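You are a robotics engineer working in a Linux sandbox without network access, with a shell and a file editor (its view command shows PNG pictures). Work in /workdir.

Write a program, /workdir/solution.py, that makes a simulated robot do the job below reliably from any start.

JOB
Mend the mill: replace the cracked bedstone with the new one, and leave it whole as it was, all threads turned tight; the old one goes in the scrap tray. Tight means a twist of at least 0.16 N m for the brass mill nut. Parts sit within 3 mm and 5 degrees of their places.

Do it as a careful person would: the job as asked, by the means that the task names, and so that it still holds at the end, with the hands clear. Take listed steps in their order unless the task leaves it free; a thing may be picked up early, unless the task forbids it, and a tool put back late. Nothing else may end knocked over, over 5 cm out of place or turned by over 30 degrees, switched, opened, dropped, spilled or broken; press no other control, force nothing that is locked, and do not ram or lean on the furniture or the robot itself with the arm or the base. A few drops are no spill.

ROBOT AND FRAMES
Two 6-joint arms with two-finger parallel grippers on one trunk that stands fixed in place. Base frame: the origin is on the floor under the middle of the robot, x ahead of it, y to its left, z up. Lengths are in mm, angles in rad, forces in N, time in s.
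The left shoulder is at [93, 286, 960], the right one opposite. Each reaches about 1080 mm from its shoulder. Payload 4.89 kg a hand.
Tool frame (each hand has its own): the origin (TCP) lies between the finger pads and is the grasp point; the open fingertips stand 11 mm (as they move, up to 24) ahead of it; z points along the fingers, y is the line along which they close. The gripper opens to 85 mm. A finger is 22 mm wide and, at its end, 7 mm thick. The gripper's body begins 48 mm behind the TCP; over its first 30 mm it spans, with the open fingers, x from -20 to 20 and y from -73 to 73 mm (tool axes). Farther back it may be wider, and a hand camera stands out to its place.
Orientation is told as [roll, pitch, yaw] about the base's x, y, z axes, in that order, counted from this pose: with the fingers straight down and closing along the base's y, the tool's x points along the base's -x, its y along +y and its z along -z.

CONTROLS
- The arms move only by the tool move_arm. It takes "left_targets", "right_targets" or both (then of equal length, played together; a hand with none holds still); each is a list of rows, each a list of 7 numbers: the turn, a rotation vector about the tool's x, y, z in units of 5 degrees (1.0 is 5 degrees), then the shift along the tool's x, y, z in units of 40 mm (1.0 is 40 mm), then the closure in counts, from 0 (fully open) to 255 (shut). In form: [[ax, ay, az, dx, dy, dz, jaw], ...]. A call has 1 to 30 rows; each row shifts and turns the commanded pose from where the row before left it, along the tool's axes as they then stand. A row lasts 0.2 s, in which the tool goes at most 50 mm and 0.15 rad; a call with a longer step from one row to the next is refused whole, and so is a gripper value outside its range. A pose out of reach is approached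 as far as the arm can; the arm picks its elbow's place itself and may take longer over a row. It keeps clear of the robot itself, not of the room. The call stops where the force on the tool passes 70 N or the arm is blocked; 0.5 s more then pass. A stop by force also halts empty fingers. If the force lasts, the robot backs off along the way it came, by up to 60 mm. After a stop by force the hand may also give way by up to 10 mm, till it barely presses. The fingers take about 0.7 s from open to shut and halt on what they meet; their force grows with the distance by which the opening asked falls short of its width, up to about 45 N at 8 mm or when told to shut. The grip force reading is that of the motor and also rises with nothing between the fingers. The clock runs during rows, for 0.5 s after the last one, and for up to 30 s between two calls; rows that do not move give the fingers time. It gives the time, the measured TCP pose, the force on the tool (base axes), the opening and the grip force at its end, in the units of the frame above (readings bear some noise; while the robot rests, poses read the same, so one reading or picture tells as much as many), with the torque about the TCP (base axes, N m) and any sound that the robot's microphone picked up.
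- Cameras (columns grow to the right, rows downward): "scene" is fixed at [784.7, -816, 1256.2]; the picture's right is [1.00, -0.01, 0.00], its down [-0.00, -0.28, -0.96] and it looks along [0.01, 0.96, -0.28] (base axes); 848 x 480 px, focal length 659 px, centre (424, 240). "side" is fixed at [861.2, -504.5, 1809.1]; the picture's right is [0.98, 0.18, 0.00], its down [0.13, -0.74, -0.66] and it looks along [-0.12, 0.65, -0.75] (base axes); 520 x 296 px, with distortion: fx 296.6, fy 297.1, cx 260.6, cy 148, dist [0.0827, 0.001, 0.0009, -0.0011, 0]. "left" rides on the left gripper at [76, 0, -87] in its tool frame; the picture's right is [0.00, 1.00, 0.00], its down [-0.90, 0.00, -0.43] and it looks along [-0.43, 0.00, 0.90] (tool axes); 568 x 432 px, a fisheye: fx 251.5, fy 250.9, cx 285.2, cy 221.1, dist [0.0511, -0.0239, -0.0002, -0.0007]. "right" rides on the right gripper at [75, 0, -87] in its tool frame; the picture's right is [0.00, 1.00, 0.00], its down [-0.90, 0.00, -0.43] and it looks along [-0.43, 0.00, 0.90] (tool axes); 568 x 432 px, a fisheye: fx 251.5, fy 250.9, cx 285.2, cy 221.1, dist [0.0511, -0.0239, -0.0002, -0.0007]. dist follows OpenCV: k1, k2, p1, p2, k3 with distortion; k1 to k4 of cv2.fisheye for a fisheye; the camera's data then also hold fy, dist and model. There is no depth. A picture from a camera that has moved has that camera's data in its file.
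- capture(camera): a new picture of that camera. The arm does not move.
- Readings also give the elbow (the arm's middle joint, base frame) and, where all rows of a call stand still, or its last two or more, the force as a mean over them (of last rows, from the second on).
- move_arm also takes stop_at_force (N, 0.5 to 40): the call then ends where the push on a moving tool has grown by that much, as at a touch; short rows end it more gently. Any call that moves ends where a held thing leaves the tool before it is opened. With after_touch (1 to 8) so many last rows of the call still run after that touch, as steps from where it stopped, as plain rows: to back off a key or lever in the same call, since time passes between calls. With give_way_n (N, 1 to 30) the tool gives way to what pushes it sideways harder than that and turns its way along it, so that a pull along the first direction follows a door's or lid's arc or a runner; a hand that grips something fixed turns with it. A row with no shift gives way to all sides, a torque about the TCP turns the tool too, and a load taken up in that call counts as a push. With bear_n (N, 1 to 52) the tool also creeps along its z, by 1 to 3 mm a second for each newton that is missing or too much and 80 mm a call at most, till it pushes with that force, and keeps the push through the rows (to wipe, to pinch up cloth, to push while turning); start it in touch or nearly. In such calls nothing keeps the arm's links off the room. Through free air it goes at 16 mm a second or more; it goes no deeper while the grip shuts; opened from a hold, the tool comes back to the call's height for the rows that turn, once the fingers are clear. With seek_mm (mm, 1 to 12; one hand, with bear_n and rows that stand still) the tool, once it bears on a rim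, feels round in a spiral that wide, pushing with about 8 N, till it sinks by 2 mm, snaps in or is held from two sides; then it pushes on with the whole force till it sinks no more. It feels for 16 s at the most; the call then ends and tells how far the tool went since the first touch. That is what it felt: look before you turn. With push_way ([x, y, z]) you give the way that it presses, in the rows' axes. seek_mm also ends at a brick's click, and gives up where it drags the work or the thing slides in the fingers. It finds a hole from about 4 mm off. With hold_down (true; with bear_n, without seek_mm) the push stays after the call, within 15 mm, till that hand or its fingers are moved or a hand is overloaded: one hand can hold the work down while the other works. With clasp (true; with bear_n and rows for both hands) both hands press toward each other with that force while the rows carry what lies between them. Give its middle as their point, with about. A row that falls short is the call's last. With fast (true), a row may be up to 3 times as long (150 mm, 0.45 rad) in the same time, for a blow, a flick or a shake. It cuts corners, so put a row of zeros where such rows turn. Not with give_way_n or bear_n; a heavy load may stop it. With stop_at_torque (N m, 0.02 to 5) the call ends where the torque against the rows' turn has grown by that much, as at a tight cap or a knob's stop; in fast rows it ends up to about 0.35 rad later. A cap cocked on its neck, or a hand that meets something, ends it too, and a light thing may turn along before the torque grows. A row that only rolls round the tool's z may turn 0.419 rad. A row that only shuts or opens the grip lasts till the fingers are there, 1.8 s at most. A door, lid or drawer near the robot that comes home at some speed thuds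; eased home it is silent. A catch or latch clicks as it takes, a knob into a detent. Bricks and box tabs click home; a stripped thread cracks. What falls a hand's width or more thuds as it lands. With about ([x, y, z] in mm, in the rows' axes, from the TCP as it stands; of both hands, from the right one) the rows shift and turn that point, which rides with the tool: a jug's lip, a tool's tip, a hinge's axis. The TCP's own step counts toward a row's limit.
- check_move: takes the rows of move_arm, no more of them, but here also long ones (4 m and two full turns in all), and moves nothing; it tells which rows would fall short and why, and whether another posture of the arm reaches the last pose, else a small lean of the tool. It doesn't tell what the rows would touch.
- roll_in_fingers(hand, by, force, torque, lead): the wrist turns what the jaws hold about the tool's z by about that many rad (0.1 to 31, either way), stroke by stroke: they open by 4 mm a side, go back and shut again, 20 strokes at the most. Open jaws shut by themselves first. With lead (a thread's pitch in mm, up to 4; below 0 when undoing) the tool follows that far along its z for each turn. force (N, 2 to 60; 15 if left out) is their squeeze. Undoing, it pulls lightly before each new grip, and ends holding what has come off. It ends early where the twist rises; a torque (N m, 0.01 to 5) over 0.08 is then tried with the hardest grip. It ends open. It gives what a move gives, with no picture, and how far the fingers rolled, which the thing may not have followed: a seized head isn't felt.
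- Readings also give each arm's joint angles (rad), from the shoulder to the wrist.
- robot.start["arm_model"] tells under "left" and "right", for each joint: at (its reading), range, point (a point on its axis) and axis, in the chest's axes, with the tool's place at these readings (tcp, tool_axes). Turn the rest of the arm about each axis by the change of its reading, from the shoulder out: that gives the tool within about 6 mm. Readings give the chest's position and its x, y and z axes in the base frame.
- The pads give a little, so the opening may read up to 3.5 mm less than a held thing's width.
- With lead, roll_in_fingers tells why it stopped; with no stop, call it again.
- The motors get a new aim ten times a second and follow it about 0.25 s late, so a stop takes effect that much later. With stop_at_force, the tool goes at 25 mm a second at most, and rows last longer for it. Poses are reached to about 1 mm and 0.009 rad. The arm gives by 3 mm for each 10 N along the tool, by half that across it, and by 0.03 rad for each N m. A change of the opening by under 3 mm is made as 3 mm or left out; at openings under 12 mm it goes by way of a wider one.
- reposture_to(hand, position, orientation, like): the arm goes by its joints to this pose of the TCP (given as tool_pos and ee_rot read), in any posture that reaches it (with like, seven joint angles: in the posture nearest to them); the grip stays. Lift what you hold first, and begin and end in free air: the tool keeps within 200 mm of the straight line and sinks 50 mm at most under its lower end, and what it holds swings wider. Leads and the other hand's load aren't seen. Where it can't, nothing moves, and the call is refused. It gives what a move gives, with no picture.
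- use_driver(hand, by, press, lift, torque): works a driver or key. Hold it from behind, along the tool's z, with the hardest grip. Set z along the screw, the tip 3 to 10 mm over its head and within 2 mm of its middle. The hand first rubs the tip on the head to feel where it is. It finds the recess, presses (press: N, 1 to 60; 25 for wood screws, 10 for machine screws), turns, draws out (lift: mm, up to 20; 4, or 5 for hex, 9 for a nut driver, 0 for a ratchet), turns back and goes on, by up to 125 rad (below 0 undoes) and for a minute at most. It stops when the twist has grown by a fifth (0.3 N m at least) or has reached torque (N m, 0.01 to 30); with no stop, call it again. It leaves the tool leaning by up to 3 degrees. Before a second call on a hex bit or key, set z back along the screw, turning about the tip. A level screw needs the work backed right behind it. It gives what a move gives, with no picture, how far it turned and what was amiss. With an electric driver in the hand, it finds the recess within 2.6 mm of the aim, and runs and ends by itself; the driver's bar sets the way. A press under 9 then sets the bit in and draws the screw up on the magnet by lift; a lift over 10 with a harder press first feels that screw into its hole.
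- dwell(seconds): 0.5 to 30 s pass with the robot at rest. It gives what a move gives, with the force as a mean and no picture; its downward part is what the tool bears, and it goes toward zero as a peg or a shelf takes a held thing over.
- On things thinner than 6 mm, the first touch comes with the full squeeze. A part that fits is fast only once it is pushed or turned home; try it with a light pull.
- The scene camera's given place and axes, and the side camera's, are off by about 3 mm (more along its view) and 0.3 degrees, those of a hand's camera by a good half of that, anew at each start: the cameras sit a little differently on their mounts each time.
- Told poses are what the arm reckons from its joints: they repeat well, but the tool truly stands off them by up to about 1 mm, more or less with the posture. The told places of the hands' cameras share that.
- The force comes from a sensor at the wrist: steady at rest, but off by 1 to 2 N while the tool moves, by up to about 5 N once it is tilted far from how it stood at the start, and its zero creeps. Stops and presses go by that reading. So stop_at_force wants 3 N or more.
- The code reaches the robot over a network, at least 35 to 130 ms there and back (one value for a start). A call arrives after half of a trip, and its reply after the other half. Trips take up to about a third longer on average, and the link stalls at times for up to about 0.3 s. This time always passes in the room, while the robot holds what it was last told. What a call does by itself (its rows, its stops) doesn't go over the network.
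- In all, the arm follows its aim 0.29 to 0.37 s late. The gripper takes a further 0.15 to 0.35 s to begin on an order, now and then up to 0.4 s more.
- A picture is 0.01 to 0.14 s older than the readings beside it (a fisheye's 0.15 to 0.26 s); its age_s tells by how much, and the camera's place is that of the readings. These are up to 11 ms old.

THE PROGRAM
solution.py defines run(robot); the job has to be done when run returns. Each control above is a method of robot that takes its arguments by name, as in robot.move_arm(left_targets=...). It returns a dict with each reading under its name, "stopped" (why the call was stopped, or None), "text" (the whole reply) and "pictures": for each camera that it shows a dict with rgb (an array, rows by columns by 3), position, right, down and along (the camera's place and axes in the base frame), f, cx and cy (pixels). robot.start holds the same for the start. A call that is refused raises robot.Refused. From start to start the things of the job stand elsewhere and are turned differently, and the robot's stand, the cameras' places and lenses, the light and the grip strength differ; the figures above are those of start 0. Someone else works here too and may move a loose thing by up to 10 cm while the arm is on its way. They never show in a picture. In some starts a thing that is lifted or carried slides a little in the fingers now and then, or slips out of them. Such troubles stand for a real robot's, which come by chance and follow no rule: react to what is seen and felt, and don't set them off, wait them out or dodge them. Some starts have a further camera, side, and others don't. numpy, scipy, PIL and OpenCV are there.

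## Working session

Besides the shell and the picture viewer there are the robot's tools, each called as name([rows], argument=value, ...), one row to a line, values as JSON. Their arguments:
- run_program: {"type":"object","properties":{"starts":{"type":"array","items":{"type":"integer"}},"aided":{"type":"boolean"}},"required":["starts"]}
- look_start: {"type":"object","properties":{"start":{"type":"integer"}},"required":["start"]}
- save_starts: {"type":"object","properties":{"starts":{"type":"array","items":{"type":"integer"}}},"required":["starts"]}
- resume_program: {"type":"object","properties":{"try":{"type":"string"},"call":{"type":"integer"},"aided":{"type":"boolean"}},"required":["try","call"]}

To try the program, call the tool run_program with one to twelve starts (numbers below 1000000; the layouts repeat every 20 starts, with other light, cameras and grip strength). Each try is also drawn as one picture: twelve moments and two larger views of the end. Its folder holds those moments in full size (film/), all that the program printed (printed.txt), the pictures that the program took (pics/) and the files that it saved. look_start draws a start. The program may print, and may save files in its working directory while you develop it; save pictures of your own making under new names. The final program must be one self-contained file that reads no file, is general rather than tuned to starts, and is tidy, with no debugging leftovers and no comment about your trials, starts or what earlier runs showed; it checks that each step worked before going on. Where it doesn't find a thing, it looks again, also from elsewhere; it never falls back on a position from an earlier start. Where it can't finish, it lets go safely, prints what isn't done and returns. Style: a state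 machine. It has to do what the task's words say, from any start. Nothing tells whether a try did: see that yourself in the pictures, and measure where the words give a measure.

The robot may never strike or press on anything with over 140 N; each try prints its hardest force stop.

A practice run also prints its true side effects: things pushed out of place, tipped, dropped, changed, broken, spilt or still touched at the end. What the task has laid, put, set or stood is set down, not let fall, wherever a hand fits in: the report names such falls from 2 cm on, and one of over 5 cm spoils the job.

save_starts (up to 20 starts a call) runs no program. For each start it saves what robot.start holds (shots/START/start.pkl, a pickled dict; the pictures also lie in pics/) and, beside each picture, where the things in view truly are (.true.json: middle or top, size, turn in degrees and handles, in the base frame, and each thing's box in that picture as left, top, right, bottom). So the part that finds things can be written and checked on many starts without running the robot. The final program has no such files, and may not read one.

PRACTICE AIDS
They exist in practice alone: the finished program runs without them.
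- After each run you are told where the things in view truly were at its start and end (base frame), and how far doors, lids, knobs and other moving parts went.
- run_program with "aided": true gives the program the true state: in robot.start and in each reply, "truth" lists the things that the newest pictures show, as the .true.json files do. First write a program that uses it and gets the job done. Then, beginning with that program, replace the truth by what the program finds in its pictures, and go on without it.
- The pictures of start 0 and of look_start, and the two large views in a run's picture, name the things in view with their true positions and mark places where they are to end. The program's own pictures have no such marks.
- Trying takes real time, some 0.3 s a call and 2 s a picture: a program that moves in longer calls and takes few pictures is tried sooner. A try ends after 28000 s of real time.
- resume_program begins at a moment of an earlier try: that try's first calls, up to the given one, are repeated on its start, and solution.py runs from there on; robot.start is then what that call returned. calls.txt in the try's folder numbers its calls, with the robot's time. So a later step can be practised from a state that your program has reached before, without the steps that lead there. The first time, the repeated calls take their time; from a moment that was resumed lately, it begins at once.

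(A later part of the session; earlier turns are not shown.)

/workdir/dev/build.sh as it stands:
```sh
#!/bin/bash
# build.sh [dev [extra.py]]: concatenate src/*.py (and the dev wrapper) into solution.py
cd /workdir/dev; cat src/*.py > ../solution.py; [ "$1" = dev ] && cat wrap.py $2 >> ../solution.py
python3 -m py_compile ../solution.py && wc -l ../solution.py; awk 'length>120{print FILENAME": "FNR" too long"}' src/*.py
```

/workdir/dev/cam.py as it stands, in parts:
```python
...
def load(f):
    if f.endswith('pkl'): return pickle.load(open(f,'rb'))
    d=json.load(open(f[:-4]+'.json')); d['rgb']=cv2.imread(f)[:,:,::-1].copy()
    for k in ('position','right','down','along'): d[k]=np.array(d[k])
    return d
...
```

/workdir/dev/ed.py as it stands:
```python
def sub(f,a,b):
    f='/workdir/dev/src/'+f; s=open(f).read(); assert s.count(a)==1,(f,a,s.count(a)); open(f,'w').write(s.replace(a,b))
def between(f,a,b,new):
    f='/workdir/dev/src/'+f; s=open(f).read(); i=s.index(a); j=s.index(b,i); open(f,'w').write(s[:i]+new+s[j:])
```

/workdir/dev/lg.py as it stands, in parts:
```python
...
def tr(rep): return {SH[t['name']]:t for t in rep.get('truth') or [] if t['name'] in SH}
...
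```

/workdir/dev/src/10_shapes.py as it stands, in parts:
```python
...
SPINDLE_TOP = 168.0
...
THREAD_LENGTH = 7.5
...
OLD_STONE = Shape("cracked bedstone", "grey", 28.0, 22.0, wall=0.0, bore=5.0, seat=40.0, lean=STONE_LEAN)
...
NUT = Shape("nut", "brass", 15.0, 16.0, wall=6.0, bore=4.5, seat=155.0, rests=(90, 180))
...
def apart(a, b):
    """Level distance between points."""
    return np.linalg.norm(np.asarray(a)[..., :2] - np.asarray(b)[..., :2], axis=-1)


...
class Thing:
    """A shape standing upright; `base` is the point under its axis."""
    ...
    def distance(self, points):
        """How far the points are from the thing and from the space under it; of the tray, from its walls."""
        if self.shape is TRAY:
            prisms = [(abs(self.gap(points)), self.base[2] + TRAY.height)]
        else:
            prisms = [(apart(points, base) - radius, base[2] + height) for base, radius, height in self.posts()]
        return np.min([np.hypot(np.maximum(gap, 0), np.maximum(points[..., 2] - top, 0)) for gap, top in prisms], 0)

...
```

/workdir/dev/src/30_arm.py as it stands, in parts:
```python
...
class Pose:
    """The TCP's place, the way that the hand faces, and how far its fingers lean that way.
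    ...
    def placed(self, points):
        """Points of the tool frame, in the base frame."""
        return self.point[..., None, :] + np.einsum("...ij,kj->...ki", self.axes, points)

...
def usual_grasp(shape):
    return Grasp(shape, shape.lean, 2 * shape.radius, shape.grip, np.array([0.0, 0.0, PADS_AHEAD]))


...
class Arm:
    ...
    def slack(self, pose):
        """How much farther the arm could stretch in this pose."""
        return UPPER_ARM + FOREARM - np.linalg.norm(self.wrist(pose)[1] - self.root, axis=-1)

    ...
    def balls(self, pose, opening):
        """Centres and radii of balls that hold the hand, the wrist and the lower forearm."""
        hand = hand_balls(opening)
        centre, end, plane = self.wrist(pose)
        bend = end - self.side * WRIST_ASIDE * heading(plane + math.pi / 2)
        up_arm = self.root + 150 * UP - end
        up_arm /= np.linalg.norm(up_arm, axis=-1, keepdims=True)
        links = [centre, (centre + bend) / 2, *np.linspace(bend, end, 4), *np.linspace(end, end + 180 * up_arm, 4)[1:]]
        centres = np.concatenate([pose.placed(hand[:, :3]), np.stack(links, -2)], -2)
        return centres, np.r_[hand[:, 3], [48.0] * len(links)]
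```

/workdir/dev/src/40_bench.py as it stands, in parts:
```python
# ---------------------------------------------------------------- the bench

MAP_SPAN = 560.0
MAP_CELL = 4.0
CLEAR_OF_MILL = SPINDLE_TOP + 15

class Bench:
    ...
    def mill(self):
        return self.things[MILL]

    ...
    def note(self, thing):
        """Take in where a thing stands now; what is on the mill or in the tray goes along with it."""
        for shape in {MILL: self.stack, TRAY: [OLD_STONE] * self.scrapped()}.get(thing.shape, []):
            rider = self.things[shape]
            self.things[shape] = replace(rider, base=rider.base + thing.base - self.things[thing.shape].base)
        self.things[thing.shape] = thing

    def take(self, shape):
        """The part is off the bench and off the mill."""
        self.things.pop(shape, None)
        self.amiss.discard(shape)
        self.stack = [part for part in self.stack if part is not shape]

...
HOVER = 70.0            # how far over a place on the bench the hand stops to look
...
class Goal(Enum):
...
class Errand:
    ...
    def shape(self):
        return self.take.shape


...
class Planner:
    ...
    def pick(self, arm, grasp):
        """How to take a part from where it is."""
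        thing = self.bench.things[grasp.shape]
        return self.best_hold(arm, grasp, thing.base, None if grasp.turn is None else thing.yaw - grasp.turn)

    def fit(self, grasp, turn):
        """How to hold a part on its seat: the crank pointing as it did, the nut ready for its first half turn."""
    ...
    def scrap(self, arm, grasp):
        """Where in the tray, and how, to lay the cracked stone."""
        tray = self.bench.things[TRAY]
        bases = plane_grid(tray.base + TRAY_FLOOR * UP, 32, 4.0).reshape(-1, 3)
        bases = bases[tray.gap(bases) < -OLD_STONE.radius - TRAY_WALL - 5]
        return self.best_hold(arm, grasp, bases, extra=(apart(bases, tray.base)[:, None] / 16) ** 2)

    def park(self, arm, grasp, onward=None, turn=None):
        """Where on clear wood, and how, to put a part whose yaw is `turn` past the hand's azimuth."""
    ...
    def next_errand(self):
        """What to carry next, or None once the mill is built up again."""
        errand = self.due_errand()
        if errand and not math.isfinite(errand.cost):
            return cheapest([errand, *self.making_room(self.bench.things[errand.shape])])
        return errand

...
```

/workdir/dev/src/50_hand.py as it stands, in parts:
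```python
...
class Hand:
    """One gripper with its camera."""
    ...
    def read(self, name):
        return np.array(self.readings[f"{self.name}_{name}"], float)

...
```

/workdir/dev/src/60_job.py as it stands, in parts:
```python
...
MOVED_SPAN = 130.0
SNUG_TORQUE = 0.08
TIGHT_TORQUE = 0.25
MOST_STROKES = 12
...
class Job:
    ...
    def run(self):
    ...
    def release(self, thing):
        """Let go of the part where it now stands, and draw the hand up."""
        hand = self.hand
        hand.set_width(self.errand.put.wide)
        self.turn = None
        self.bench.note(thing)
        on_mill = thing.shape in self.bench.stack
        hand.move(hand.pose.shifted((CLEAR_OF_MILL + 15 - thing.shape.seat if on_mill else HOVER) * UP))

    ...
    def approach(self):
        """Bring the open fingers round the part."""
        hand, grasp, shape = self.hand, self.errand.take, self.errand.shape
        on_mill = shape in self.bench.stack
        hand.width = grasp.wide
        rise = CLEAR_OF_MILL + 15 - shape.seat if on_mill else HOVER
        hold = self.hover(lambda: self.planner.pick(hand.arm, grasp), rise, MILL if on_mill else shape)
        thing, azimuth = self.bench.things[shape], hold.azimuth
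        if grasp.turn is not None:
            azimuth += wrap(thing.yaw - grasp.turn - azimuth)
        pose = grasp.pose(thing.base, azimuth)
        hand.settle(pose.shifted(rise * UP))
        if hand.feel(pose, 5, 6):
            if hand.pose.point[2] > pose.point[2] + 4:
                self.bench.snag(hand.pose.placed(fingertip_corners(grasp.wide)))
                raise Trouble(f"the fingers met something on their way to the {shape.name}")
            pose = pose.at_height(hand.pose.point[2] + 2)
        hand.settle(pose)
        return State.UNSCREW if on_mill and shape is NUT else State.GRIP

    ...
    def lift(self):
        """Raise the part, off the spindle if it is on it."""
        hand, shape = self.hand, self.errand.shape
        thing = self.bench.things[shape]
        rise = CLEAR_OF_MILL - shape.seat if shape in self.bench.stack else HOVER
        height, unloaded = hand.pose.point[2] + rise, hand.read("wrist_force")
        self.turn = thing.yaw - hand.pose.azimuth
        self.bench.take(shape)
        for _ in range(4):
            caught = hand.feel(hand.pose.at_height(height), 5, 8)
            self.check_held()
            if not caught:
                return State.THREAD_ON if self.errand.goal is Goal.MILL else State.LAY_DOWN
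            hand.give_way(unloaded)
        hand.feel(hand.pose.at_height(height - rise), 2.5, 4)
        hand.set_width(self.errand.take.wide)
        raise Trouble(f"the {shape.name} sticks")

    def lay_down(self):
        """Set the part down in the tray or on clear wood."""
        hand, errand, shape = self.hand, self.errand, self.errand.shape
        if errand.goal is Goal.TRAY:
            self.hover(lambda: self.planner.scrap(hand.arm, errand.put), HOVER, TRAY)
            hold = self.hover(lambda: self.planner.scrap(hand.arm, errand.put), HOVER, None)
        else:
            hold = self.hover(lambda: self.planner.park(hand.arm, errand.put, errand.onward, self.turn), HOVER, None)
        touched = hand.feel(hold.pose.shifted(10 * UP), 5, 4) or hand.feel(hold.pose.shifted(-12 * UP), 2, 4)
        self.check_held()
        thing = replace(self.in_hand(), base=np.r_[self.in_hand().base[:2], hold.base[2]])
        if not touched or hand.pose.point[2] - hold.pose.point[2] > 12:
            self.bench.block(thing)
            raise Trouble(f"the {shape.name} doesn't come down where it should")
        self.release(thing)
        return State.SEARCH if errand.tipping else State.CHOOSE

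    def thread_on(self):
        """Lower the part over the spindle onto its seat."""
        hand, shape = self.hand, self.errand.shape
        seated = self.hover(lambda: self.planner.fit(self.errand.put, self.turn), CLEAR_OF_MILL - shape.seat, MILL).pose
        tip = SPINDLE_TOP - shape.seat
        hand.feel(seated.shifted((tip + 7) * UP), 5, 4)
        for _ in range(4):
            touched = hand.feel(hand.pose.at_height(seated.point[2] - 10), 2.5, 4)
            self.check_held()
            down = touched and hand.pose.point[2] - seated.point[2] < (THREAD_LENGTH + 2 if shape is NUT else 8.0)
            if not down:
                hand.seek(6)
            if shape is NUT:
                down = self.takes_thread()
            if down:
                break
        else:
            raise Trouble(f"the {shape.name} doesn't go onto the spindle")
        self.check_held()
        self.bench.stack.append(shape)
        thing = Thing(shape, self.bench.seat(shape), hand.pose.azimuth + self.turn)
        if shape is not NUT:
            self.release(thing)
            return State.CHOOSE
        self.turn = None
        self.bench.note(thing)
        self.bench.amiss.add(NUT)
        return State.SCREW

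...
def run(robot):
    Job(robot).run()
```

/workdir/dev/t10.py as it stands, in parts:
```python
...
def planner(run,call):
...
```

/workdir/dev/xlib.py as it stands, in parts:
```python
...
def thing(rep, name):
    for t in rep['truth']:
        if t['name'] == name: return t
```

```bash
cd /workdir/dev; python3 lg.py 94 'lay_down old' 0 151 | tail -4| cut -c1-150; python3 lg.py 99 'lay_down old' 157 180 | grep "F\b.*sto" | cut -c1-150; python3 - <<'EOF'
# set-down heights against the plan, per errand
from lg import *
import math
for r in sorted(glob.glob('/workdir/runs/01[01]_*')):
    L=pickle.load(open(r+'/log.pkl','rb')); out=[]; se=None; prev=None
    for e in L:
        if e['kind']!='call': se=e; continue
        rep=e['reply']; T=tr(rep); h=se['hand']
        if se['errand'] and se['errand'][1].startswith('cr') and se['errand'][2] and 'old' in T:
            off=rep[h+'_tool_pos'][2]-T['old']['centre'][2]
            if se['name']=='grip': out.append('grip%.0f'%off)
            if se['name']=='lift': out.append('lift%.0f'%off)
            if se['name']=='lay_down' and 'force' in (rep.get('stopped') or ''): out.append('down%.0f'%off)
    print(r[-3:],' '.join(out),end=' | ')
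EOF
```

```text
148 1 977.0,48.6,899.2 a0.05 F -2,-1,-2 T0.15 o55.6/29  old:983,50,885 y-82 t0
149 2 977.0,48.9,898.9 a0.05 F -2,-1,-2 T0.13 o55.6/30  old:983,50,884 y-82 t1
150 12F 976.7,48.1,861.4 a0.05 F -2,-1,-1 T0.13 o55.6/29 stothe arm was blocked (f old:983,49,847 y-82 t0
# 151 trouble lay_down old the cracked bedstone doesn't come down where it should
160 12F 448.1,409.6,839.5 a0.64 F -1,2,-2 T-0.22 o54.8/34 stothe force on the tool  old:452,412,811 y-45 t1
165 13F 974.1,64.9,839.5 a0.07 F -0,1,-2 T-0.14 o54.8/34 stothe force on the tool  old:979,65,811 y-77 t1
170 13F 567.8,267.7,839.3 a0.28 F 0,1,-2 T-0.11 o54.8/34 stothe force on the tool  old:572,269,811 y-66 t0Traceback (most recent call last):
  File "<stdin>", line 10, in <module>
KeyError: 'right_tool_pos'
```

```bash
cd /workdir/dev; python3 - <<'EOF'
from t10 import *
from lg import tr,ts
L=pickle.load(open('/workdir/runs/011_start94/log.pkl','rb')); calls=[e for e in L if e['kind']=='call']
for n in (149,150,151):
    r=calls[n-1]['reply']; print(n,r['t'],r['stopped'],r['left_joint angles'],r['left_elbow'],r.get('sounds'),r['text'][-200:] if n==150 else '')
P=planner('011_start94',147); B=P.bench; B.take(OLD_STONE)
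h=P.scrap(P.main,usual_grasp(OLD_STONE)); print(h.base,h.azimuth,h.strain)
pose=Pose(np.array([976.7,48.1,861.4]),0.05,0.75); c,r=P.main.balls(pose,72)
print('slack',P.main.slack(pose))
for s,t in B.things.items():
    d=t.distance(c)-r; i=d.argmin(); print(s.name,t.base,'room %.0f ball %d'%(d[i],i),c[i])
for i,e in enumerate(calls[170:200]):
    r=e['reply']
    if r.get('stopped'): print(171+i,r['stopped'][:60],r['left_tool_pos'],r['left_ee_rot'],r['right_tool_pos'])
EOF
```

```text
149 298.6 None [0.307, 1.138, 0.0, 0.761, 2.611, 1.808, 0.267] [426.1, 297.0, 1138.1] None 
150 301.1 stopped in row 10 (left hand): the arm was blocked (forearm on something outside); the commanded pose is now the measured one [0.307, 1.182, 0.0, 0.78, 2.684, 1.808, 0.267] [433.0, 294.0, 1120.9] None 0.0, 0.0001], [0.0, 1.0, 0.0001], [-0.0001, -0.0001, 1.0]]
stops so far: 1
stopped in row 10 (left hand): the arm was blocked (forearm on something outside); the commanded pose is now the measured one
151 307.8 None [0.305, 1.044, 0.0, 0.663, 2.429, 1.806, 0.265] [408.0, 303.0, 1173.9] None 
[980.2  47.8 803.7] 0.051098910157623856 3.2154308327339898
slack 60.300023697590404
mill [766.2 257.5 799.7] room 13 ball 21 [724.6 208.3 983.4]
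new bedstone [863.9 103.5 799.7] room 41 ball 13 [850.8  41.8 879.3]
scrap tray [980.2  51.8 799.7] room 30 ball 2 [981.8   8.3 849.3]
nut [902.2 214.4 799.7] room 112 ball 5 [953.7  97.  883.4]
crank [614.4 477.2 799.7] room 238 ball 23 [ 612.1  244.2 1004.8]
collar [626.4 333.3 799.7] room 159 ball 23 [ 612.1  244.2 1004.8]
hopper [542.9 441.5 799.7] room 202 ball 23 [ 612.1  244.2 1004.8]
runner stone [710.3 393.4 799.7] room 177 ball 22 [668.3 226.2 994.1]
173 stopped in row 8 (left hand): the force on the tool changed  [969.1, 59.2, 830.2] [0.002, -0.352, -0.436] [420.7, -420.2, 1200.5]
188 stopped in row 6 (left hand): the force on the tool changed  [761.3, 257.4, 991.8] [0.002, -0.751, -0.045] [420.7, -420.2, 1200.5]
190 stopped in row 21 (left hand): the force on the tool changed [761.2, 258.6, 865.3] [-0.002, -0.747, -0.044] [420.6, -420.2, 1200.5]
```

```bash
cd /workdir/dev; cat > t12.py <<'EOF'
# closest that the wrist and forearm balls' centres came to the spindle in logged poses
from t10 import *
rows=[]
for r in sorted(glob.glob('/workdir/runs/0*')):
    if int(r.split('/')[-1][:3])<6: continue
    L=pickle.load(open(r+'/log.pkl','rb')); st=pickle.load(open(r+'/start.pkl','rb')); se=None; best={}
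    class R: start=st
    H={n:Hand(R,n) for n in('left','right')}
    for e in L:
        if e['kind']!='call': se=e; continue
        if 'mill' not in se['things'] or e['name']!='move_arm': continue
        h=H[se['hand']]; h.readings=e['reply']; p=h.pose; m=se['things']['mill'][0]
        c,rad=h.arm.balls(p,60); d=np.hypot(apart(c,m),np.maximum(c[:,2]-m[2]-168,0))
        blocked='blocked' in (e['reply'].get('stopped') or '')
        for k,sl in (('wrist',slice(15,20)),('fore',slice(20,None))):
            if d[sl].min()<best.get(k,(1e9,))[0] or blocked and k=='fore': best[k]=(d[sl].min(),se['name'],blocked)
    rows+=[(round(v[0]),k,r[-11:],v[1],v[2]) for k,v in best.items()]
for k in('wrist','fore'): print(k,[(x[0],x[2][-3:],x[3][:3])+(('BLOCKED',) if x[4] else ()) for x in sorted(rows) if x[1]==k][:12])
EOF
python3 t12.py
```

```text
wrist [(63, 't67', 'app'), (64, 't68', 'dro'), (67, 't88', 'lay'), (69, 't42', 'lay'), (70, 't82', 'lay'), (75, 't51', 'app'), (75, 't91', 'app'), (79, 't76', 'gri'), (96, 't94', 'lay'), (98, 't64', 'dro'), (100, 't62', 'dro'), (101, 't43', 'app')]
fore [(59, 't70', 'app'), (62, 't41', 'lay'), (63, 't94', 'lay'), (65, 't47', 'lay'), (65, 't81', 'lay'), (65, 't82', 'lay'), (65, 't89', 'lay'), (66, 't42', 'lay'), (66, 't67', 'lay'), (67, 't87', 'lay'), (68, 't49', 'lay'), (70, 't51', 'app')]
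```

```bash
cd /workdir/dev && python3 - <<'EOF'
from ed import *
between('30_arm.py','''        links = [centre, (centre''','''

# ---------------------------------------------------------------- the bench''','''        wrist = [centre, (centre + bend) / 2, *np.linspace(bend, end, 4)[:-1]]
        forearm = np.linspace(end, end + 240 * up_arm, 7)
        centres = np.concatenate([pose.placed(hand[:, :3]), np.stack([*wrist, *forearm], -2)], -2)
        return centres, np.r_[hand[:, 3], [48.0] * len(wrist), [64.0] * len(forearm)]
''') if '# ---------------------------------------------------------------- the bench' in open('src/30_arm.py').read() else None
s=open('src/30_arm.py').read()
if 'forearm = ' not in s:
    i=s.index('        links = [centre, (centre')
    open('src/30_arm.py','w').write(s[:i]+'''        wrist = [centre, (centre + bend) / 2, *np.linspace(bend, end, 4)[:-1]]
        forearm = np.linspace(end, end + 240 * up_arm, 7)
        centres = np.concatenate([pose.placed(hand[:, :3]), np.stack([*wrist, *forearm], -2)], -2)
        return centres, np.r_[hand[:, 3], [48.0] * len(wrist), [64.0] * len(forearm)]


''')
sub('40_bench.py','CLEAR_OF_MILL = SPINDLE_TOP + 15','CLEAR_OF_MILL = SPINDLE_TOP + 24')
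sub('60_job.py','''(CLEAR_OF_MILL + 15 - thing.shape.seat if on_mill else HOVER)''','''(CLEAR_OF_MILL - thing.shape.seat if on_mill else HOVER)''')
sub('60_job.py','''rise = CLEAR_OF_MILL + 15 - shape.seat if''','''rise = CLEAR_OF_MILL - shape.seat if''')
sub('60_job.py','''hold.pose.point[2] > 12:''','''hold.pose.point[2] > MOST_SLIDE:''')
sub('60_job.py','''(THREAD_LENGTH + 2 if shape is NUT else 8.0)''','''(THREAD_LENGTH + 2 if shape is NUT else MOST_SLIDE)''')
sub('60_job.py','''SNUG_TORQUE = 0.08
''','''MOST_SLIDE = 20.0       # how far a part can slide down in the fingers and still be held
SNUG_TORQUE = 0.08
''')
EOF
tail -8 src/30_arm.py; head -3 src/40_bench.py
cat > t11.py <<'EOF'
# offline: the whole plan in each layout: errands that are awkward, and the least room of the arm at the spindle
from t10 import *
def plan(run):
    P=planner(run,22); B=P.bench; out=[]; near=1e9
    for n in range(18):
        e=P.next_errand()
        if not e or not math.isfinite(e.cost): out.append('ok%d'%n if not e else 'STUCK'); break
        th=B.things[e.shape]; p=P.pick(e.arm,e.take); turn=th.yaw-p.azimuth; B.take(e.shape)
        h={Goal.MILL:lambda:P.fit(e.put,turn),Goal.TRAY:lambda:P.scrap(e.arm,e.put),Goal.BENCH:lambda:P.park(e.arm,e.put,e.onward,turn)}[e.goal]()
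        B.note(Thing(e.shape,h.base,h.azimuth+turn)); rooms=[]
        for x in (p,h):
            c,r=x.arm.balls(x.pose,60); rooms.append((B.mill.distance(c)-r)[15:].min())
        if e.goal is Goal.MILL: B.stack.append(e.shape)
        if e.arm is not P.main or p.strain+h.strain>3.5 or min(rooms)<22 or e.onward: out.append('%s.%s>%s l%.1f %.1f+%.1f room%.0f'%(e.arm.name[0],e.shape.name[:5],e.goal.name[0],e.take.lean,p.strain,h.strain,min(rooms)))
    print(run[-3:],' | '.join(out))
for r in sys.argv[1:]: plan(r)
EOF
python3 t11.py 010_start{81,82,83,84,85,86,87,88} 011_start{89,90} > /tmp/a.txt & python3 t11.py 011_start{91,92,93,94,95,96,97,98,99,100} > /tmp/b.txt; wait; cat /tmp/a.txt /tmp/b.txt
```

```text
        up_arm = self.root + 150 * UP - end
        up_arm /= np.linalg.norm(up_arm, axis=-1, keepdims=True)
        wrist = [centre, (centre + bend) / 2, *np.linspace(bend, end, 4)[:-1]]
        forearm = np.linspace(end, end + 240 * up_arm, 7)
        centres = np.concatenate([pose.placed(hand[:, :3]), np.stack([*wrist, *forearm], -2)], -2)
        return centres, np.r_[hand[:, 3], [48.0] * len(wrist), [64.0] * len(forearm)]


# ---------------------------------------------------------------- the bench

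MAP_SPAN = 560.0
t81 l.new b>B l0.0 1.0+0.2 room58 | l.crack>T l0.8 0.0+5.2 room10 | ok13
t82 l.crack>T l0.8 0.0+3.2 room13 | l.new b>M l0.8 4.5+0.0 room29 | ok12
t83 ok12
t84 l.crack>T l0.8 0.0+3.4 room16 | l.new b>M l0.8 4.5+0.0 room40 | ok12
t85 l.hoppe>B l0.0 0.0+4.7 room71 | l.crack>T l0.8 0.0+5.5 room13 | ok12
t86 r.new b>B l0.8 0.0+0.3 room159 | l.hoppe>B l0.0 0.0+4.5 room68 | r.crack>T l0.8 0.0+3.0 room133 | ok13
t87 l.crack>T l0.8 0.0+4.2 room11 | ok12
t88 l.crack>T l0.8 0.0+3.6 room12 | ok12Traceback (most recent call last):
  File "/workdir/dev/t11.py", line 16, in <module>
    for r in sys.argv[1:]: plan(r)
                           ~~~~^^^
  File "/workdir/dev/t11.py", line 4, in plan
    P=planner(run,22); B=P.bench; out=[]; near=1e9
  File "/workdir/dev/t10.py", line 14, in planner
    B.things={SH[k]:mk(k,v) for k,v in cur['things'].items()}
                                       ^^^
UnboundLocalError: cannot access local variable 'cur' where it is not associated with a value
Traceback (most recent call last):
  File "/workdir/dev/t11.py", line 16, in <module>
    for r in sys.argv[1:]: plan(r)
                           ~~~~^^^
  File "/workdir/dev/t11.py", line 4, in plan
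    P=planner(run,22); B=P.bench; out=[]; near=1e9
  File "/workdir/dev/t10.py", line 14, in planner
    B.things={SH[k]:mk(k,v) for k,v in cur['things'].items()}
                                       ^^^
UnboundLocalError: cannot access local variable 'cur' where it is not associated with a value
```

```bash
cd /workdir/dev && sed -i "s/^    n=0$/    n=0; cur=se/" t10.py; python3 t11.py 011_start{89,90,91,92,93,94} > /tmp/a.txt & python3 t11.py 011_start{95,96,97,98,99,100} > /tmp/b.txt; wait; cat /tmp/a.txt /tmp/b.txt
```

```text
t89 l.hoppe>B l0.0 0.0+3.6 room71 | l.crack>T l0.8 0.0+4.9 room9 | ok12
t90 l.crack>T l0.8 0.0+4.3 room70 | ok12
t91 r.new b>B l0.8 0.0+0.2 room136 | l.hoppe>B l0.0 0.0+6.2 room152 | r.crack>T l0.8 0.0+3.9 room133 | ok13
t92 ok12
t93 ok12
t94 l.crack>T l0.8 0.0+4.5 room9 | ok12
t95 l.crack>T l0.8 0.0+6.1 room43 | ok12
t96 l.crank>B l0.0 0.6+3.0 room185 | l.hoppe>B l0.0 0.0+4.3 room69 | r.crack>T l0.8 0.0+3.0 room133 | ok12
t97 ok12
t98 ok12
t99 l.hoppe>B l0.0 0.0+3.6 room152 | l.crack>T l0.8 0.0+5.6 room16 | ok12
100 r.crack>T l0.8 0.0+3.0 room133 | ok12
```

```bash
cd /workdir/dev && ./build.sh dev
```

```text
1604 ../solution.py
src/60_job.py: 321 too long
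```

run_program(starts=[101,102,103,104,105,106,107,108,109,110,111,114], aided=true)

```text
start 101: the program ran to its end; ended at 838 s after 382 calls; force stops 0; side effects: none; picture: runs/012_start101/film.png
truly, at the start (base frame, mm): green mill middle [744.0, 233.0, 884.0], turned -25.0 degrees; bedstone middle [873.0, 173.0, 811.0], turned 57.0 degrees; red runner stone middle [744.0, 233.0, 873.0], turned -25.0 degrees; copper hopper middle [744.0, 233.0, 901.0], turned -25.0 degrees; steel collar middle [744.0, 233.0, 925.0], turned -25.0 degrees; green crank middle [773.0, 220.0, 953.0], turned -25.0 degrees; brass mill nut middle [744.0, 233.0, 963.0], turned -25.0 degrees; cracked bedstone middle [744.0, 233.0, 851.0], turned -25.0 degrees; scrap top [909.0, 53.0, 804.0], turned 45.0 degrees; finished olive panel middle [693.0, 601.0, 809.0], turned -47.0 degrees; agate burnisher middle [762.0, 395.0, 806.0], turned 135.0 degrees; varnish brush middle [792.0, 406.0, 806.0], turned 135.0 degrees; gilded panel middle [594.0, 700.0, 809.0], turned -44.0 degrees; bole brush middle [810.0, 428.0, 805.0], turned 135.0 degrees; gesso lid middle [859.0, 590.0, 858.0], turned -45.0 degrees; beech paint case middle [332.0, 629.0, 817.0], turned -45.0 degrees
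truly, at the end (base frame, mm): green mill middle [744.0, 233.0, 884.0], turned -25.0 degrees; bedstone middle [743.0, 233.0, 851.0], turned 120.0 degrees; red runner stone middle [744.0, 233.0, 873.0], turned -21.0 degrees; copper hopper middle [744.0, 233.0, 901.0], turned -20.0 degrees; steel collar middle [744.0, 232.0, 925.0], turned -16.0 degrees; green crank middle [772.0, 219.0, 953.0], turned -27.0 degrees; brass mill nut middle [744.0, 233.0, 963.0], turned -75.0 degrees; cracked bedstone middle [907.0, 47.0, 815.0], turned -4.0 degrees; scrap top [909.0, 53.0, 804.0], turned 45.0 degrees
truly, parts that move: water mister trigger turns from 0 (shut) to 20 (open) degrees: -0 at the start, -0 to -0 on the way, -0 at the end; cloth drawer slides from 0 (shut) to 340 (open) mm: 0 at the start, 0 to 0 on the way, 0 at the end; card drawer slides from 0 (shut) to 340 (open) mm: 0 at the start, 0 to 0 on the way, 0 at the end; gilding drawer slides from 0 (shut) to 340 (open) mm: 0 at the start, 0 to 0 on the way, 0 at the end
lift: the hopper slipped from the fingers
thread_on: the left hand was stopped: stopped in row 6 (left hand): the held thing left the tool; the commanded pose is now the measured one
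The mill is mended and the cracked bedstone lies in the scrap tray.

start 102: the program ran to its end; ended at 681 s after 316 calls; force stops 0; side effects: none; picture: runs/012_start102/film.png
truly, at the start (base frame, mm): green mill middle [687.0, 221.0, 884.0], turned -42.0 degrees; bedstone middle [773.0, 107.0, 811.0], turned -10.0 degrees; red runner stone middle [687.0, 221.0, 873.0], turned -42.0 degrees; copper hopper middle [687.0, 221.0, 901.0], turned -42.0 degrees; steel collar middle [687.0, 221.0, 925.0], turned -42.0 degrees; green crank middle [710.0, 200.0, 953.0], turned -42.0 degrees; brass mill nut middle [687.0, 221.0, 963.0], turned -42.0 degrees; cracked bedstone middle [687.0, 221.0, 851.0], turned -42.0 degrees; scrap top [944.0, 18.0, 804.0], turned 45.0 degrees; finished olive panel middle [728.0, 566.0, 809.0], turned -47.0 degrees; agate burnisher middle [798.0, 359.0, 806.0], turned 135.0 degrees; gilded panel middle [629.0, 665.0, 809.0], turned -44.0 degrees; varnish brush middle [827.0, 371.0, 806.0], turned 135.0 degrees; beech paint case middle [368.0, 594.0, 817.0], turned -45.0 degrees; bole brush middle [845.0, 392.0, 805.0], turned 135.0 degrees
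truly, at the end (base frame, mm): green mill middle [687.0, 222.0, 884.0], turned -42.0 degrees; bedstone middle [688.0, 222.0, 851.0], turned -60.0 degrees; red runner stone middle [688.0, 221.0, 873.0], turned -42.0 degrees; copper hopper middle [688.0, 222.0, 901.0], turned -43.0 degrees; steel collar middle [687.0, 222.0, 925.0], turned -43.0 degrees; green crank middle [711.0, 201.0, 953.0], turned -43.0 degrees; brass mill nut middle [687.0, 222.0, 963.0], turned -88.0 degrees; cracked bedstone middle [942.0, 22.0, 815.0], turned -82.0 degrees; scrap top [944.0, 18.0, 804.0], turned 45.0 degrees; beech paint case middle [368.0, 594.0, 817.0], turned -45.0 degrees
truly, parts that move: card drawer slides from 0 (shut) to 340 (open) mm: 0 at the start, 0 to 0 on the way, 0 at the end; water mister trigger turns from 0 (shut) to 20 (open) degrees: -0 at the start, -0 to -0 on the way, -0 at the end; gilding drawer slides from 0 (shut) to 340 (open) mm: 0 at the start, 0 to 0 on the way, 0 at the end; cloth drawer slides from 0 (shut) to 340 (open) mm: 0 at the start, 0 to 0 on the way, 0 at the end
The mill is mended and the cracked bedstone lies in the scrap tray.

start 103: the program ran to its end; ended at 723 s after 328 calls; force stops 0; side effects: none; picture: runs/012_start103/film.png
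truly, at the start (base frame, mm): green mill middle [559.0, -308.0, 884.0], turned -80.0 degrees; bedstone middle [558.0, -518.0, 811.0], turned 60.0 degrees; red runner stone middle [559.0, -308.0, 873.0], turned -80.0 degrees; copper hopper middle [559.0, -308.0, 901.0], turned -80.0 degrees; steel collar middle [559.0, -308.0, 925.0], turned -80.0 degrees; green crank middle [564.0, -339.0, 953.0], turned -79.0 degrees; brass mill nut middle [559.0, -308.0, 963.0], turned -79.0 degrees; cracked bedstone middle [559.0, -308.0, 851.0], turned -80.0 degrees; scrap top [580.0, -655.0, 804.0], turned 0.0 degrees; water mister trigger middle [775.0, -704.0, 980.0], turned to -0.0 degrees (shut 0.0, open 20.0); scrap tray middle [580.0, -655.0, 811.0], turned 0.0 degrees; sponge middle [770.0, -570.0, 816.0]; sanding block middle [770.0, -490.0, 815.0], turned 0.0 degrees; water mister middle [775.0, -735.0, 912.0], turned -90.0 degrees; teaspoon middle [765.0, -635.0, 807.0], turned 0.0 degrees
truly, at the end (base frame, mm): green mill middle [559.0, -308.0, 884.0], turned -80.0 degrees; bedstone middle [559.0, -307.0, 851.0], turned 84.0 degrees; red runner stone middle [559.0, -308.0, 873.0], turned -80.0 degrees; copper hopper middle [559.0, -307.0, 901.0], turned -140.0 degrees; steel collar middle [559.0, -307.0, 925.0], turned -79.0 degrees; green crank middle [564.0, -339.0, 953.0], turned -81.0 degrees; brass mill nut middle [559.0, -308.0, 963.0], turned -132.0 degrees; cracked bedstone middle [581.0, -658.0, 815.0], turned -131.0 degrees; scrap top [580.0, -655.0, 804.0], turned 0.0 degrees
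truly, parts that move: water mister trigger turns from 0 (shut) to 20 (open) degrees: -0 at the start, -0 to -0 on the way, -0 at the end; card drawer slides from 0 (shut) to 340 (open) mm: 0 at the start, 0 to 0 on the way, 0 at the end; gilding drawer slides from 0 (shut) to 340 (open) mm: 0 at the start, 0 to 0 on the way, 0 at the end; cloth drawer slides from 0 (shut) to 340 (open) mm: 0 at the start, 0 to 0 on the way, 0 at the end
lift: the collar slipped from the fingers
The mill is mended and the cracked bedstone lies in the scrap tray.

start 104: the program ran to its end; ended at 804 s after 385 calls; force stops 0; side effects: none; picture: runs/012_start104/film.png
truly, at the start (base frame, mm): green mill middle [732.0, 234.0, 884.0], turned -120.0 degrees; bedstone middle [927.0, 211.0, 811.0], turned 15.0 degrees; red runner stone middle [732.0, 234.0, 873.0], turned -120.0 degrees; copper hopper middle [732.0, 234.0, 901.0], turned -120.0 degrees; steel collar middle [732.0, 234.0, 925.0], turned -120.0 degrees; green crank middle [716.0, 207.0, 953.0], turned -120.0 degrees; brass mill nut middle [732.0, 234.0, 963.0], turned -120.0 degrees; cracked bedstone middle [732.0, 234.0, 851.0], turned -120.0 degrees; scrap top [952.0, 24.0, 804.0], turned 139.0 degrees
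truly, at the end (base frame, mm): green mill middle [732.0, 234.0, 884.0], turned -120.0 degrees; bedstone middle [731.0, 235.0, 851.0], turned 62.0 degrees; red runner stone middle [732.0, 235.0, 873.0], turned -119.0 degrees; copper hopper middle [732.0, 235.0, 901.0], turned -124.0 degrees; steel collar middle [732.0, 234.0, 925.0], turned -120.0 degrees; green crank middle [716.0, 207.0, 953.0], turned -121.0 degrees; brass mill nut middle [732.0, 234.0, 963.0], turned -135.0 degrees; cracked bedstone middle [960.0, 26.0, 815.0], turned -96.0 degrees; scrap top [952.0, 24.0, 804.0], turned 139.0 degrees; beech paint case middle [438.0, 594.0, 817.0], turned -45.0 degrees
truly, parts that move: card drawer slides from 0 (shut) to 340 (open) mm: 0 at the start, 0 to 0 on the way, 0 at the end; gilding drawer slides from 0 (shut) to 340 (open) mm: 0 at the start, 0 to 0 on the way, 0 at the end; water mister trigger turns from 0 (shut) to 20 (open) degrees: -0 at the start, -0 to -0 on the way, -0 at the end; cloth drawer slides from 0 (shut) to 340 (open) mm: 0 at the start, 0 to 0 on the way, 0 at the end
lift: the nut slipped from the fingers
The mill is mended and the cracked bedstone lies in the scrap tray.

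start 105: the program ran to its end; ended at 691 s after 315 calls; force stops 0; side effects: none; picture: runs/012_start105/film.png
truly, at the start (base frame, mm): green mill middle [745.0, 305.0, 884.0], turned -23.0 degrees; bedstone middle [858.0, 180.0, 811.0], turned -47.0 degrees; red runner stone middle [745.0, 305.0, 873.0], turned -23.0 degrees; copper hopper middle [745.0, 305.0, 901.0], turned -23.0 degrees; steel collar middle [745.0, 305.0, 925.0], turned -23.0 degrees; green crank middle [774.0, 292.0, 953.0], turned -23.0 degrees; brass mill nut middle [745.0, 305.0, 963.0], turned -23.0 degrees; cracked bedstone middle [745.0, 305.0, 851.0], turned -23.0 degrees; scrap top [950.0, 62.0, 804.0], turned -5.0 degrees
truly, at the end (base frame, mm): green mill middle [745.0, 305.0, 884.0], turned -23.0 degrees; bedstone middle [745.0, 304.0, 851.0], turned -50.0 degrees; red runner stone middle [745.0, 304.0, 873.0], turned -23.0 degrees; copper hopper middle [745.0, 304.0, 901.0], turned -34.0 degrees; steel collar middle [745.0, 305.0, 925.0], turned -29.0 degrees; green crank middle [773.0, 291.0, 953.0], turned -25.0 degrees; brass mill nut middle [745.0, 305.0, 963.0], turned -86.0 degrees; cracked bedstone middle [955.0, 62.0, 815.0], turned -26.0 degrees; scrap top [950.0, 62.0, 804.0], turned -5.0 degrees; beech paint case middle [403.0, 629.0, 817.0], turned -45.0 degrees
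truly, parts that move: card drawer slides from 0 (shut) to 340 (open) mm: 0 at the start, 0 to 0 on the way, 0 at the end; gilding drawer slides from 0 (shut) to 340 (open) mm: 0 at the start, 0 to 0 on the way, 0 at the end; water mister trigger turns from 0 (shut) to 20 (open) degrees: -0 at the start, -0 to -0 on the way, -0 at the end; cloth drawer slides from 0 (shut) to 340 (open) mm: 0 at the start, 0 to 0 on the way, 0 at the end
The mill is mended and the cracked bedstone lies in the scrap tray.

start 106: the program ran to its end; ended at 735 s after 342 calls; force stops 0; side effects: none; picture: runs/012_start106/film.png
truly, at the start (base frame, mm): green mill middle [779.0, 186.0, 884.0], turned -75.0 degrees; bedstone middle [908.0, 36.0, 811.0], turned 109.0 degrees; red runner stone middle [779.0, 186.0, 873.0], turned -75.0 degrees; copper hopper middle [779.0, 186.0, 901.0], turned -75.0 degrees; steel collar middle [779.0, 186.0, 925.0], turned -75.0 degrees; green crank middle [787.0, 156.0, 953.0], turned -75.0 degrees; brass mill nut middle [779.0, 186.0, 963.0], turned -75.0 degrees; cracked bedstone middle [779.0, 186.0, 851.0], turned -75.0 degrees; scrap top [1015.0, -53.0, 804.0], turned 45.0 degrees
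truly, at the end (base frame, mm): green mill middle [779.0, 186.0, 884.0], turned -76.0 degrees; bedstone middle [778.0, 186.0, 851.0], turned 137.0 degrees; red runner stone middle [779.0, 186.0, 873.0], turned -75.0 degrees; copper hopper middle [779.0, 187.0, 901.0], turned -77.0 degrees; steel collar middle [779.0, 187.0, 925.0], turned -63.0 degrees; green crank middle [786.0, 156.0, 953.0], turned -77.0 degrees; brass mill nut middle [779.0, 186.0, 963.0], turned -125.0 degrees; cracked bedstone middle [1020.0, -56.0, 815.0], turned -105.0 degrees; scrap top [1015.0, -53.0, 804.0], turned 45.0 degrees; beech paint case middle [438.0, 523.0, 817.0], turned -45.0 degrees
truly, parts that move: card drawer slides from 0 (shut) to 340 (open) mm: 0 at the start, 0 to 0 on the way, 0 at the end; cloth drawer slides from 0 (shut) to 340 (open) mm: 0 at the start, 0 to 0 on the way, 0 at the end; gilding drawer slides from 0 (shut) to 340 (open) mm: 0 at the start, 0 to 0 on the way, 0 at the end; water mister trigger turns from 0 (shut) to 20 (open) degrees: -0 at the start, -0 to -0 on the way, -0 at the end
The mill is mended and the cracked bedstone lies in the scrap tray.

start 107: the program ran to its end; ended at 689 s after 322 calls; force stops 0; side effects: none; picture: runs/012_start107/film.png
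truly, at the start (base frame, mm): green mill middle [752.0, 278.0, 884.0], turned -6.0 degrees; bedstone middle [913.0, 128.0, 811.0], turned 58.0 degrees; red runner stone middle [752.0, 278.0, 873.0], turned -6.0 degrees; copper hopper middle [752.0, 278.0, 901.0], turned -6.0 degrees; steel collar middle [752.0, 278.0, 925.0], turned -6.0 degrees; green crank middle [784.0, 275.0, 953.0], turned -6.0 degrees; brass mill nut middle [752.0, 278.0, 963.0], turned -6.0 degrees; cracked bedstone middle [752.0, 278.0, 851.0], turned -6.0 degrees; scrap top [1015.0, 18.0, 804.0], turned 45.0 degrees; beech paint case middle [438.0, 594.0, 817.0], turned -45.0 degrees; finished olive panel middle [799.0, 566.0, 809.0], turned -47.0 degrees; gilded panel middle [700.0, 665.0, 809.0], turned -44.0 degrees; agate burnisher middle [868.0, 359.0, 806.0], turned 135.0 degrees
truly, at the end (base frame, mm): green mill middle [752.0, 278.0, 884.0], turned -6.0 degrees; bedstone middle [753.0, 277.0, 851.0], turned 18.0 degrees; red runner stone middle [752.0, 278.0, 873.0], turned -6.0 degrees; copper hopper middle [752.0, 278.0, 901.0], turned -6.0 degrees; steel collar middle [752.0, 277.0, 925.0], turned -9.0 degrees; green crank middle [783.0, 274.0, 953.0], turned -7.0 degrees; brass mill nut middle [752.0, 278.0, 963.0], turned -57.0 degrees; cracked bedstone middle [1013.0, 13.0, 815.0], turned -9.0 degrees; scrap top [1015.0, 18.0, 804.0], turned 45.0 degrees; beech paint case middle [438.0, 594.0, 817.0], turned -45.0 degrees
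truly, parts that move: card drawer slides from 0 (shut) to 340 (open) mm: 0 at the start, 0 to 0 on the way, 0 at the end; gilding drawer slides from 0 (shut) to 340 (open) mm: 0 at the start, 0 to 0 on the way, 0 at the end; water mister trigger turns from 0 (shut) to 20 (open) degrees: -0 at the start, -0 to -0 on the way, -0 at the end; cloth drawer slides from 0 (shut) to 340 (open) mm: 0 at the start, 0 to 0 on the way, 0 at the end
The mill is mended and the cracked bedstone lies in the scrap tray.

start 108: the program ran to its end; ended at 700 s after 326 calls; force stops 0; side effects: none; picture: runs/012_start108/film.png
truly, at the start (base frame, mm): green mill middle [739.0, 193.0, 884.0], turned -89.0 degrees; bedstone middle [810.0, 33.0, 811.0], turned -123.0 degrees; red runner stone middle [739.0, 193.0, 873.0], turned -89.0 degrees; copper hopper middle [739.0, 193.0, 901.0], turned -89.0 degrees; steel collar middle [739.0, 193.0, 925.0], turned -89.0 degrees; green crank middle [740.0, 162.0, 953.0], turned -89.0 degrees; brass mill nut middle [739.0, 193.0, 963.0], turned -89.0 degrees; cracked bedstone middle [739.0, 193.0, 851.0], turned -89.0 degrees; scrap top [979.0, -18.0, 804.0], turned 45.0 degrees
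truly, at the end (base frame, mm): green mill middle [739.0, 193.0, 884.0], turned -89.0 degrees; bedstone middle [739.0, 194.0, 851.0], turned -118.0 degrees; red runner stone middle [739.0, 194.0, 873.0], turned -86.0 degrees; copper hopper middle [740.0, 193.0, 901.0], turned -83.0 degrees; steel collar middle [739.0, 194.0, 925.0], turned -81.0 degrees; green crank middle [739.0, 162.0, 953.0], turned -91.0 degrees; brass mill nut middle [739.0, 193.0, 963.0], turned -141.0 degrees; cracked bedstone middle [979.0, -17.0, 815.0], turned -129.0 degrees; scrap top [979.0, -18.0, 804.0], turned 45.0 degrees; beech paint case middle [403.0, 559.0, 817.0], turned -45.0 degrees
truly, parts that move: card drawer slides from 0 (shut) to 340 (open) mm: 0 at the start, 0 to 0 on the way, 0 at the end; water mister trigger turns from 0 (shut) to 20 (open) degrees: -0 at the start, -0 to -0 on the way, -0 at the end; gilding drawer slides from 0 (shut) to 340 (open) mm: 0 at the start, 0 to 0 on the way, 0 at the end; cloth drawer slides from 0 (shut) to 340 (open) mm: 0 at the start, 0 to 0 on the way, 0 at the end
The mill is mended and the cracked bedstone lies in the scrap tray.

start 109: the program ran to its end; ended at 675 s after 316 calls; force stops 0; side effects: none; picture: runs/012_start109/film.png
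truly, at the start (base frame, mm): green mill middle [777.0, 333.0, 884.0], turned -102.0 degrees; bedstone middle [888.0, 178.0, 811.0], turned -1.0 degrees; red runner stone middle [777.0, 333.0, 873.0], turned -102.0 degrees; copper hopper middle [777.0, 333.0, 901.0], turned -102.0 degrees; steel collar middle [777.0, 333.0, 925.0], turned -102.0 degrees; green crank middle [770.0, 302.0, 953.0], turned -102.0 degrees; brass mill nut middle [777.0, 333.0, 963.0], turned -102.0 degrees; cracked bedstone middle [777.0, 333.0, 851.0], turned -102.0 degrees; scrap top [1050.0, 53.0, 804.0], turned 45.0 degrees; beech paint case middle [474.0, 629.0, 817.0], turned -45.0 degrees
truly, at the end (base frame, mm): green mill middle [776.0, 333.0, 884.0], turned -102.0 degrees; bedstone middle [776.0, 332.0, 851.0], turned -2.0 degrees; red runner stone middle [776.0, 334.0, 873.0], turned -101.0 degrees; copper hopper middle [777.0, 332.0, 901.0], turned -101.0 degrees; steel collar middle [776.0, 333.0, 925.0], turned -102.0 degrees; green crank middle [770.0, 302.0, 953.0], turned -103.0 degrees; brass mill nut middle [776.0, 333.0, 963.0], turned -158.0 degrees; cracked bedstone middle [1045.0, 50.0, 815.0], turned -119.0 degrees; scrap top [1050.0, 53.0, 804.0], turned 45.0 degrees; beech paint case middle [474.0, 629.0, 817.0], turned -45.0 degrees
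truly, parts that move: card drawer slides from 0 (shut) to 340 (open) mm: 0 at the start, 0 to 0 on the way, 0 at the end; gilding drawer slides from 0 (shut) to 340 (open) mm: 0 at the start, 0 to 0 on the way, 0 at the end; water mister trigger turns from 0 (shut) to 20 (open) degrees: -0 at the start, -0 to -0 on the way, -0 at the end; cloth drawer slides from 0 (shut) to 340 (open) mm: 0 at the start, 0 to 0 on the way, 0 at the end
The mill is mended and the cracked bedstone lies in the scrap tray.

start 110: the program ran to its end; ended at 668 s after 315 calls; force stops 0; side effects: none; picture: runs/012_start110/film.png
truly, at the start (base frame, mm): green mill middle [734.0, 363.0, 884.0], turned -59.0 degrees; bedstone middle [761.0, 207.0, 811.0], turned 140.0 degrees; red runner stone middle [734.0, 363.0, 873.0], turned -59.0 degrees; copper hopper middle [734.0, 363.0, 901.0], turned -59.0 degrees; steel collar middle [734.0, 363.0, 925.0], turned -59.0 degrees; green crank middle [750.0, 336.0, 953.0], turned -59.0 degrees; brass mill nut middle [734.0, 363.0, 963.0], turned -59.0 degrees; cracked bedstone middle [734.0, 363.0, 851.0], turned -59.0 degrees; scrap top [947.0, 147.0, 804.0], turned 166.0 degrees
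truly, at the end (base frame, mm): green mill middle [734.0, 364.0, 884.0], turned -59.0 degrees; bedstone middle [734.0, 364.0, 851.0], turned 142.0 degrees; red runner stone middle [734.0, 364.0, 873.0], turned -59.0 degrees; copper hopper middle [734.0, 364.0, 901.0], turned -59.0 degrees; steel collar middle [734.0, 364.0, 925.0], turned -60.0 degrees; green crank middle [750.0, 337.0, 953.0], turned -60.0 degrees; brass mill nut middle [734.0, 364.0, 963.0], turned -108.0 degrees; cracked bedstone middle [943.0, 153.0, 815.0], turned -34.0 degrees; scrap top [947.0, 147.0, 804.0], turned 166.0 degrees
truly, parts that move: card drawer slides from 0 (shut) to 340 (open) mm: 0 at the start, 0 to 0 on the way, 0 at the end; gilding drawer slides from 0 (shut) to 340 (open) mm: 0 at the start, 0 to 0 on the way, 0 at the end; water mister trigger turns from 0 (shut) to 20 (open) degrees: -0 at the start, -0 to -0 on the way, -0 at the end; cloth drawer slides from 0 (shut) to 340 (open) mm: 0 at the start, 0 to 0 on the way, 0 at the end
The mill is mended and the cracked bedstone lies in the scrap tray.

start 111: the program ran to its end; ended at 696 s after 333 calls; force stops 0; side effects: none; picture: runs/012_start111/film.png
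truly, at the start (base frame, mm): green mill middle [811.0, 133.0, 884.0], turned -18.0 degrees; bedstone middle [945.0, 0.0, 811.0], turned -57.0 degrees; red runner stone middle [811.0, 133.0, 873.0], turned -18.0 degrees; copper hopper middle [811.0, 133.0, 901.0], turned -18.0 degrees; steel collar middle [811.0, 133.0, 925.0], turned -18.0 degrees; green crank middle [842.0, 124.0, 953.0], turned -18.0 degrees; brass mill nut middle [811.0, 133.0, 963.0], turned -18.0 degrees; cracked bedstone middle [811.0, 133.0, 851.0], turned -18.0 degrees; scrap top [1050.0, -88.0, 804.0], turned 45.0 degrees
truly, at the end (base frame, mm): green mill middle [811.0, 133.0, 884.0], turned -18.0 degrees; bedstone middle [811.0, 134.0, 851.0], turned -44.0 degrees; red runner stone middle [811.0, 133.0, 873.0], turned -17.0 degrees; copper hopper middle [811.0, 133.0, 901.0], turned -25.0 degrees; steel collar middle [811.0, 133.0, 925.0], turned -20.0 degrees; green crank middle [841.0, 124.0, 953.0], turned -18.0 degrees; brass mill nut middle [811.0, 133.0, 963.0], turned -65.0 degrees; cracked bedstone middle [1049.0, -98.0, 815.0], turned -40.0 degrees; scrap top [1050.0, -88.0, 804.0], turned 45.0 degrees; beech paint case middle [474.0, 488.0, 817.0], turned -45.0 degrees
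truly, parts that move: card drawer slides from 0 (shut) to 340 (open) mm: 0 at the start, 0 to 0 on the way, 0 at the end; gilding drawer slides from 0 (shut) to 340 (open) mm: 0 at the start, 0 to 0 on the way, 0 at the end; water mister trigger turns from 0 (shut) to 20 (open) degrees: -0 at the start, -0 to -0 on the way, -0 at the end; cloth drawer slides from 0 (shut) to 340 (open) mm: 0 at the start, 0 to 0 on the way, 0 at the end
The mill is mended and the cracked bedstone lies in the scrap tray.

start 114: the program ran to its end; ended at 716 s after 318 calls; force stops 0; side effects: none; picture: runs/012_start114/film.png
truly, at the start (base frame, mm): green mill middle [767.0, 259.0, 884.0], turned -87.0 degrees; bedstone middle [865.0, 104.0, 811.0], turned -95.0 degrees; red runner stone middle [767.0, 259.0, 873.0], turned -87.0 degrees; copper hopper middle [767.0, 259.0, 901.0], turned -87.0 degrees; steel collar middle [767.0, 259.0, 925.0], turned -87.0 degrees; green crank middle [768.0, 227.0, 953.0], turned -87.0 degrees; brass mill nut middle [767.0, 259.0, 963.0], turned -87.0 degrees; cracked bedstone middle [767.0, 259.0, 851.0], turned -87.0 degrees; scrap top [979.0, 53.0, 804.0], turned 45.0 degrees
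truly, at the end (base frame, mm): green mill middle [767.0, 259.0, 884.0], turned -87.0 degrees; bedstone middle [767.0, 258.0, 851.0], turned -86.0 degrees; red runner stone middle [767.0, 259.0, 873.0], turned -79.0 degrees; copper hopper middle [767.0, 259.0, 901.0], turned -93.0 degrees; steel collar middle [767.0, 259.0, 925.0], turned -87.0 degrees; green crank middle [768.0, 228.0, 953.0], turned -88.0 degrees; brass mill nut middle [767.0, 259.0, 963.0], turned -130.0 degrees; cracked bedstone middle [978.0, 47.0, 815.0], turned -75.0 degrees; scrap top [979.0, 53.0, 804.0], turned 45.0 degrees; beech paint case middle [403.0, 629.0, 817.0], turned -45.0 degrees
truly, parts that move: card drawer slides from 0 (shut) to 340 (open) mm: 0 at the start, 0 to 0 on the way, 0 at the end; water mister trigger turns from 0 (shut) to 20 (open) degrees: -0 at the start, -0 to -0 on the way, -0 at the end; gilding drawer slides from 0 (shut) to 340 (open) mm: 0 at the start, 0 to 0 on the way, 0 at the end; light box power button slides from 0 (shut) to 2 (open) mm: -0 at the start, -0 to -0 on the way, -0 at the end; cloth drawer slides from 0 (shut) to 340 (open) mm: 0 at the start, 0 to 0 on the way, 0 at the end
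The mill is mended and the cracked bedstone lies in the scrap tray.
```

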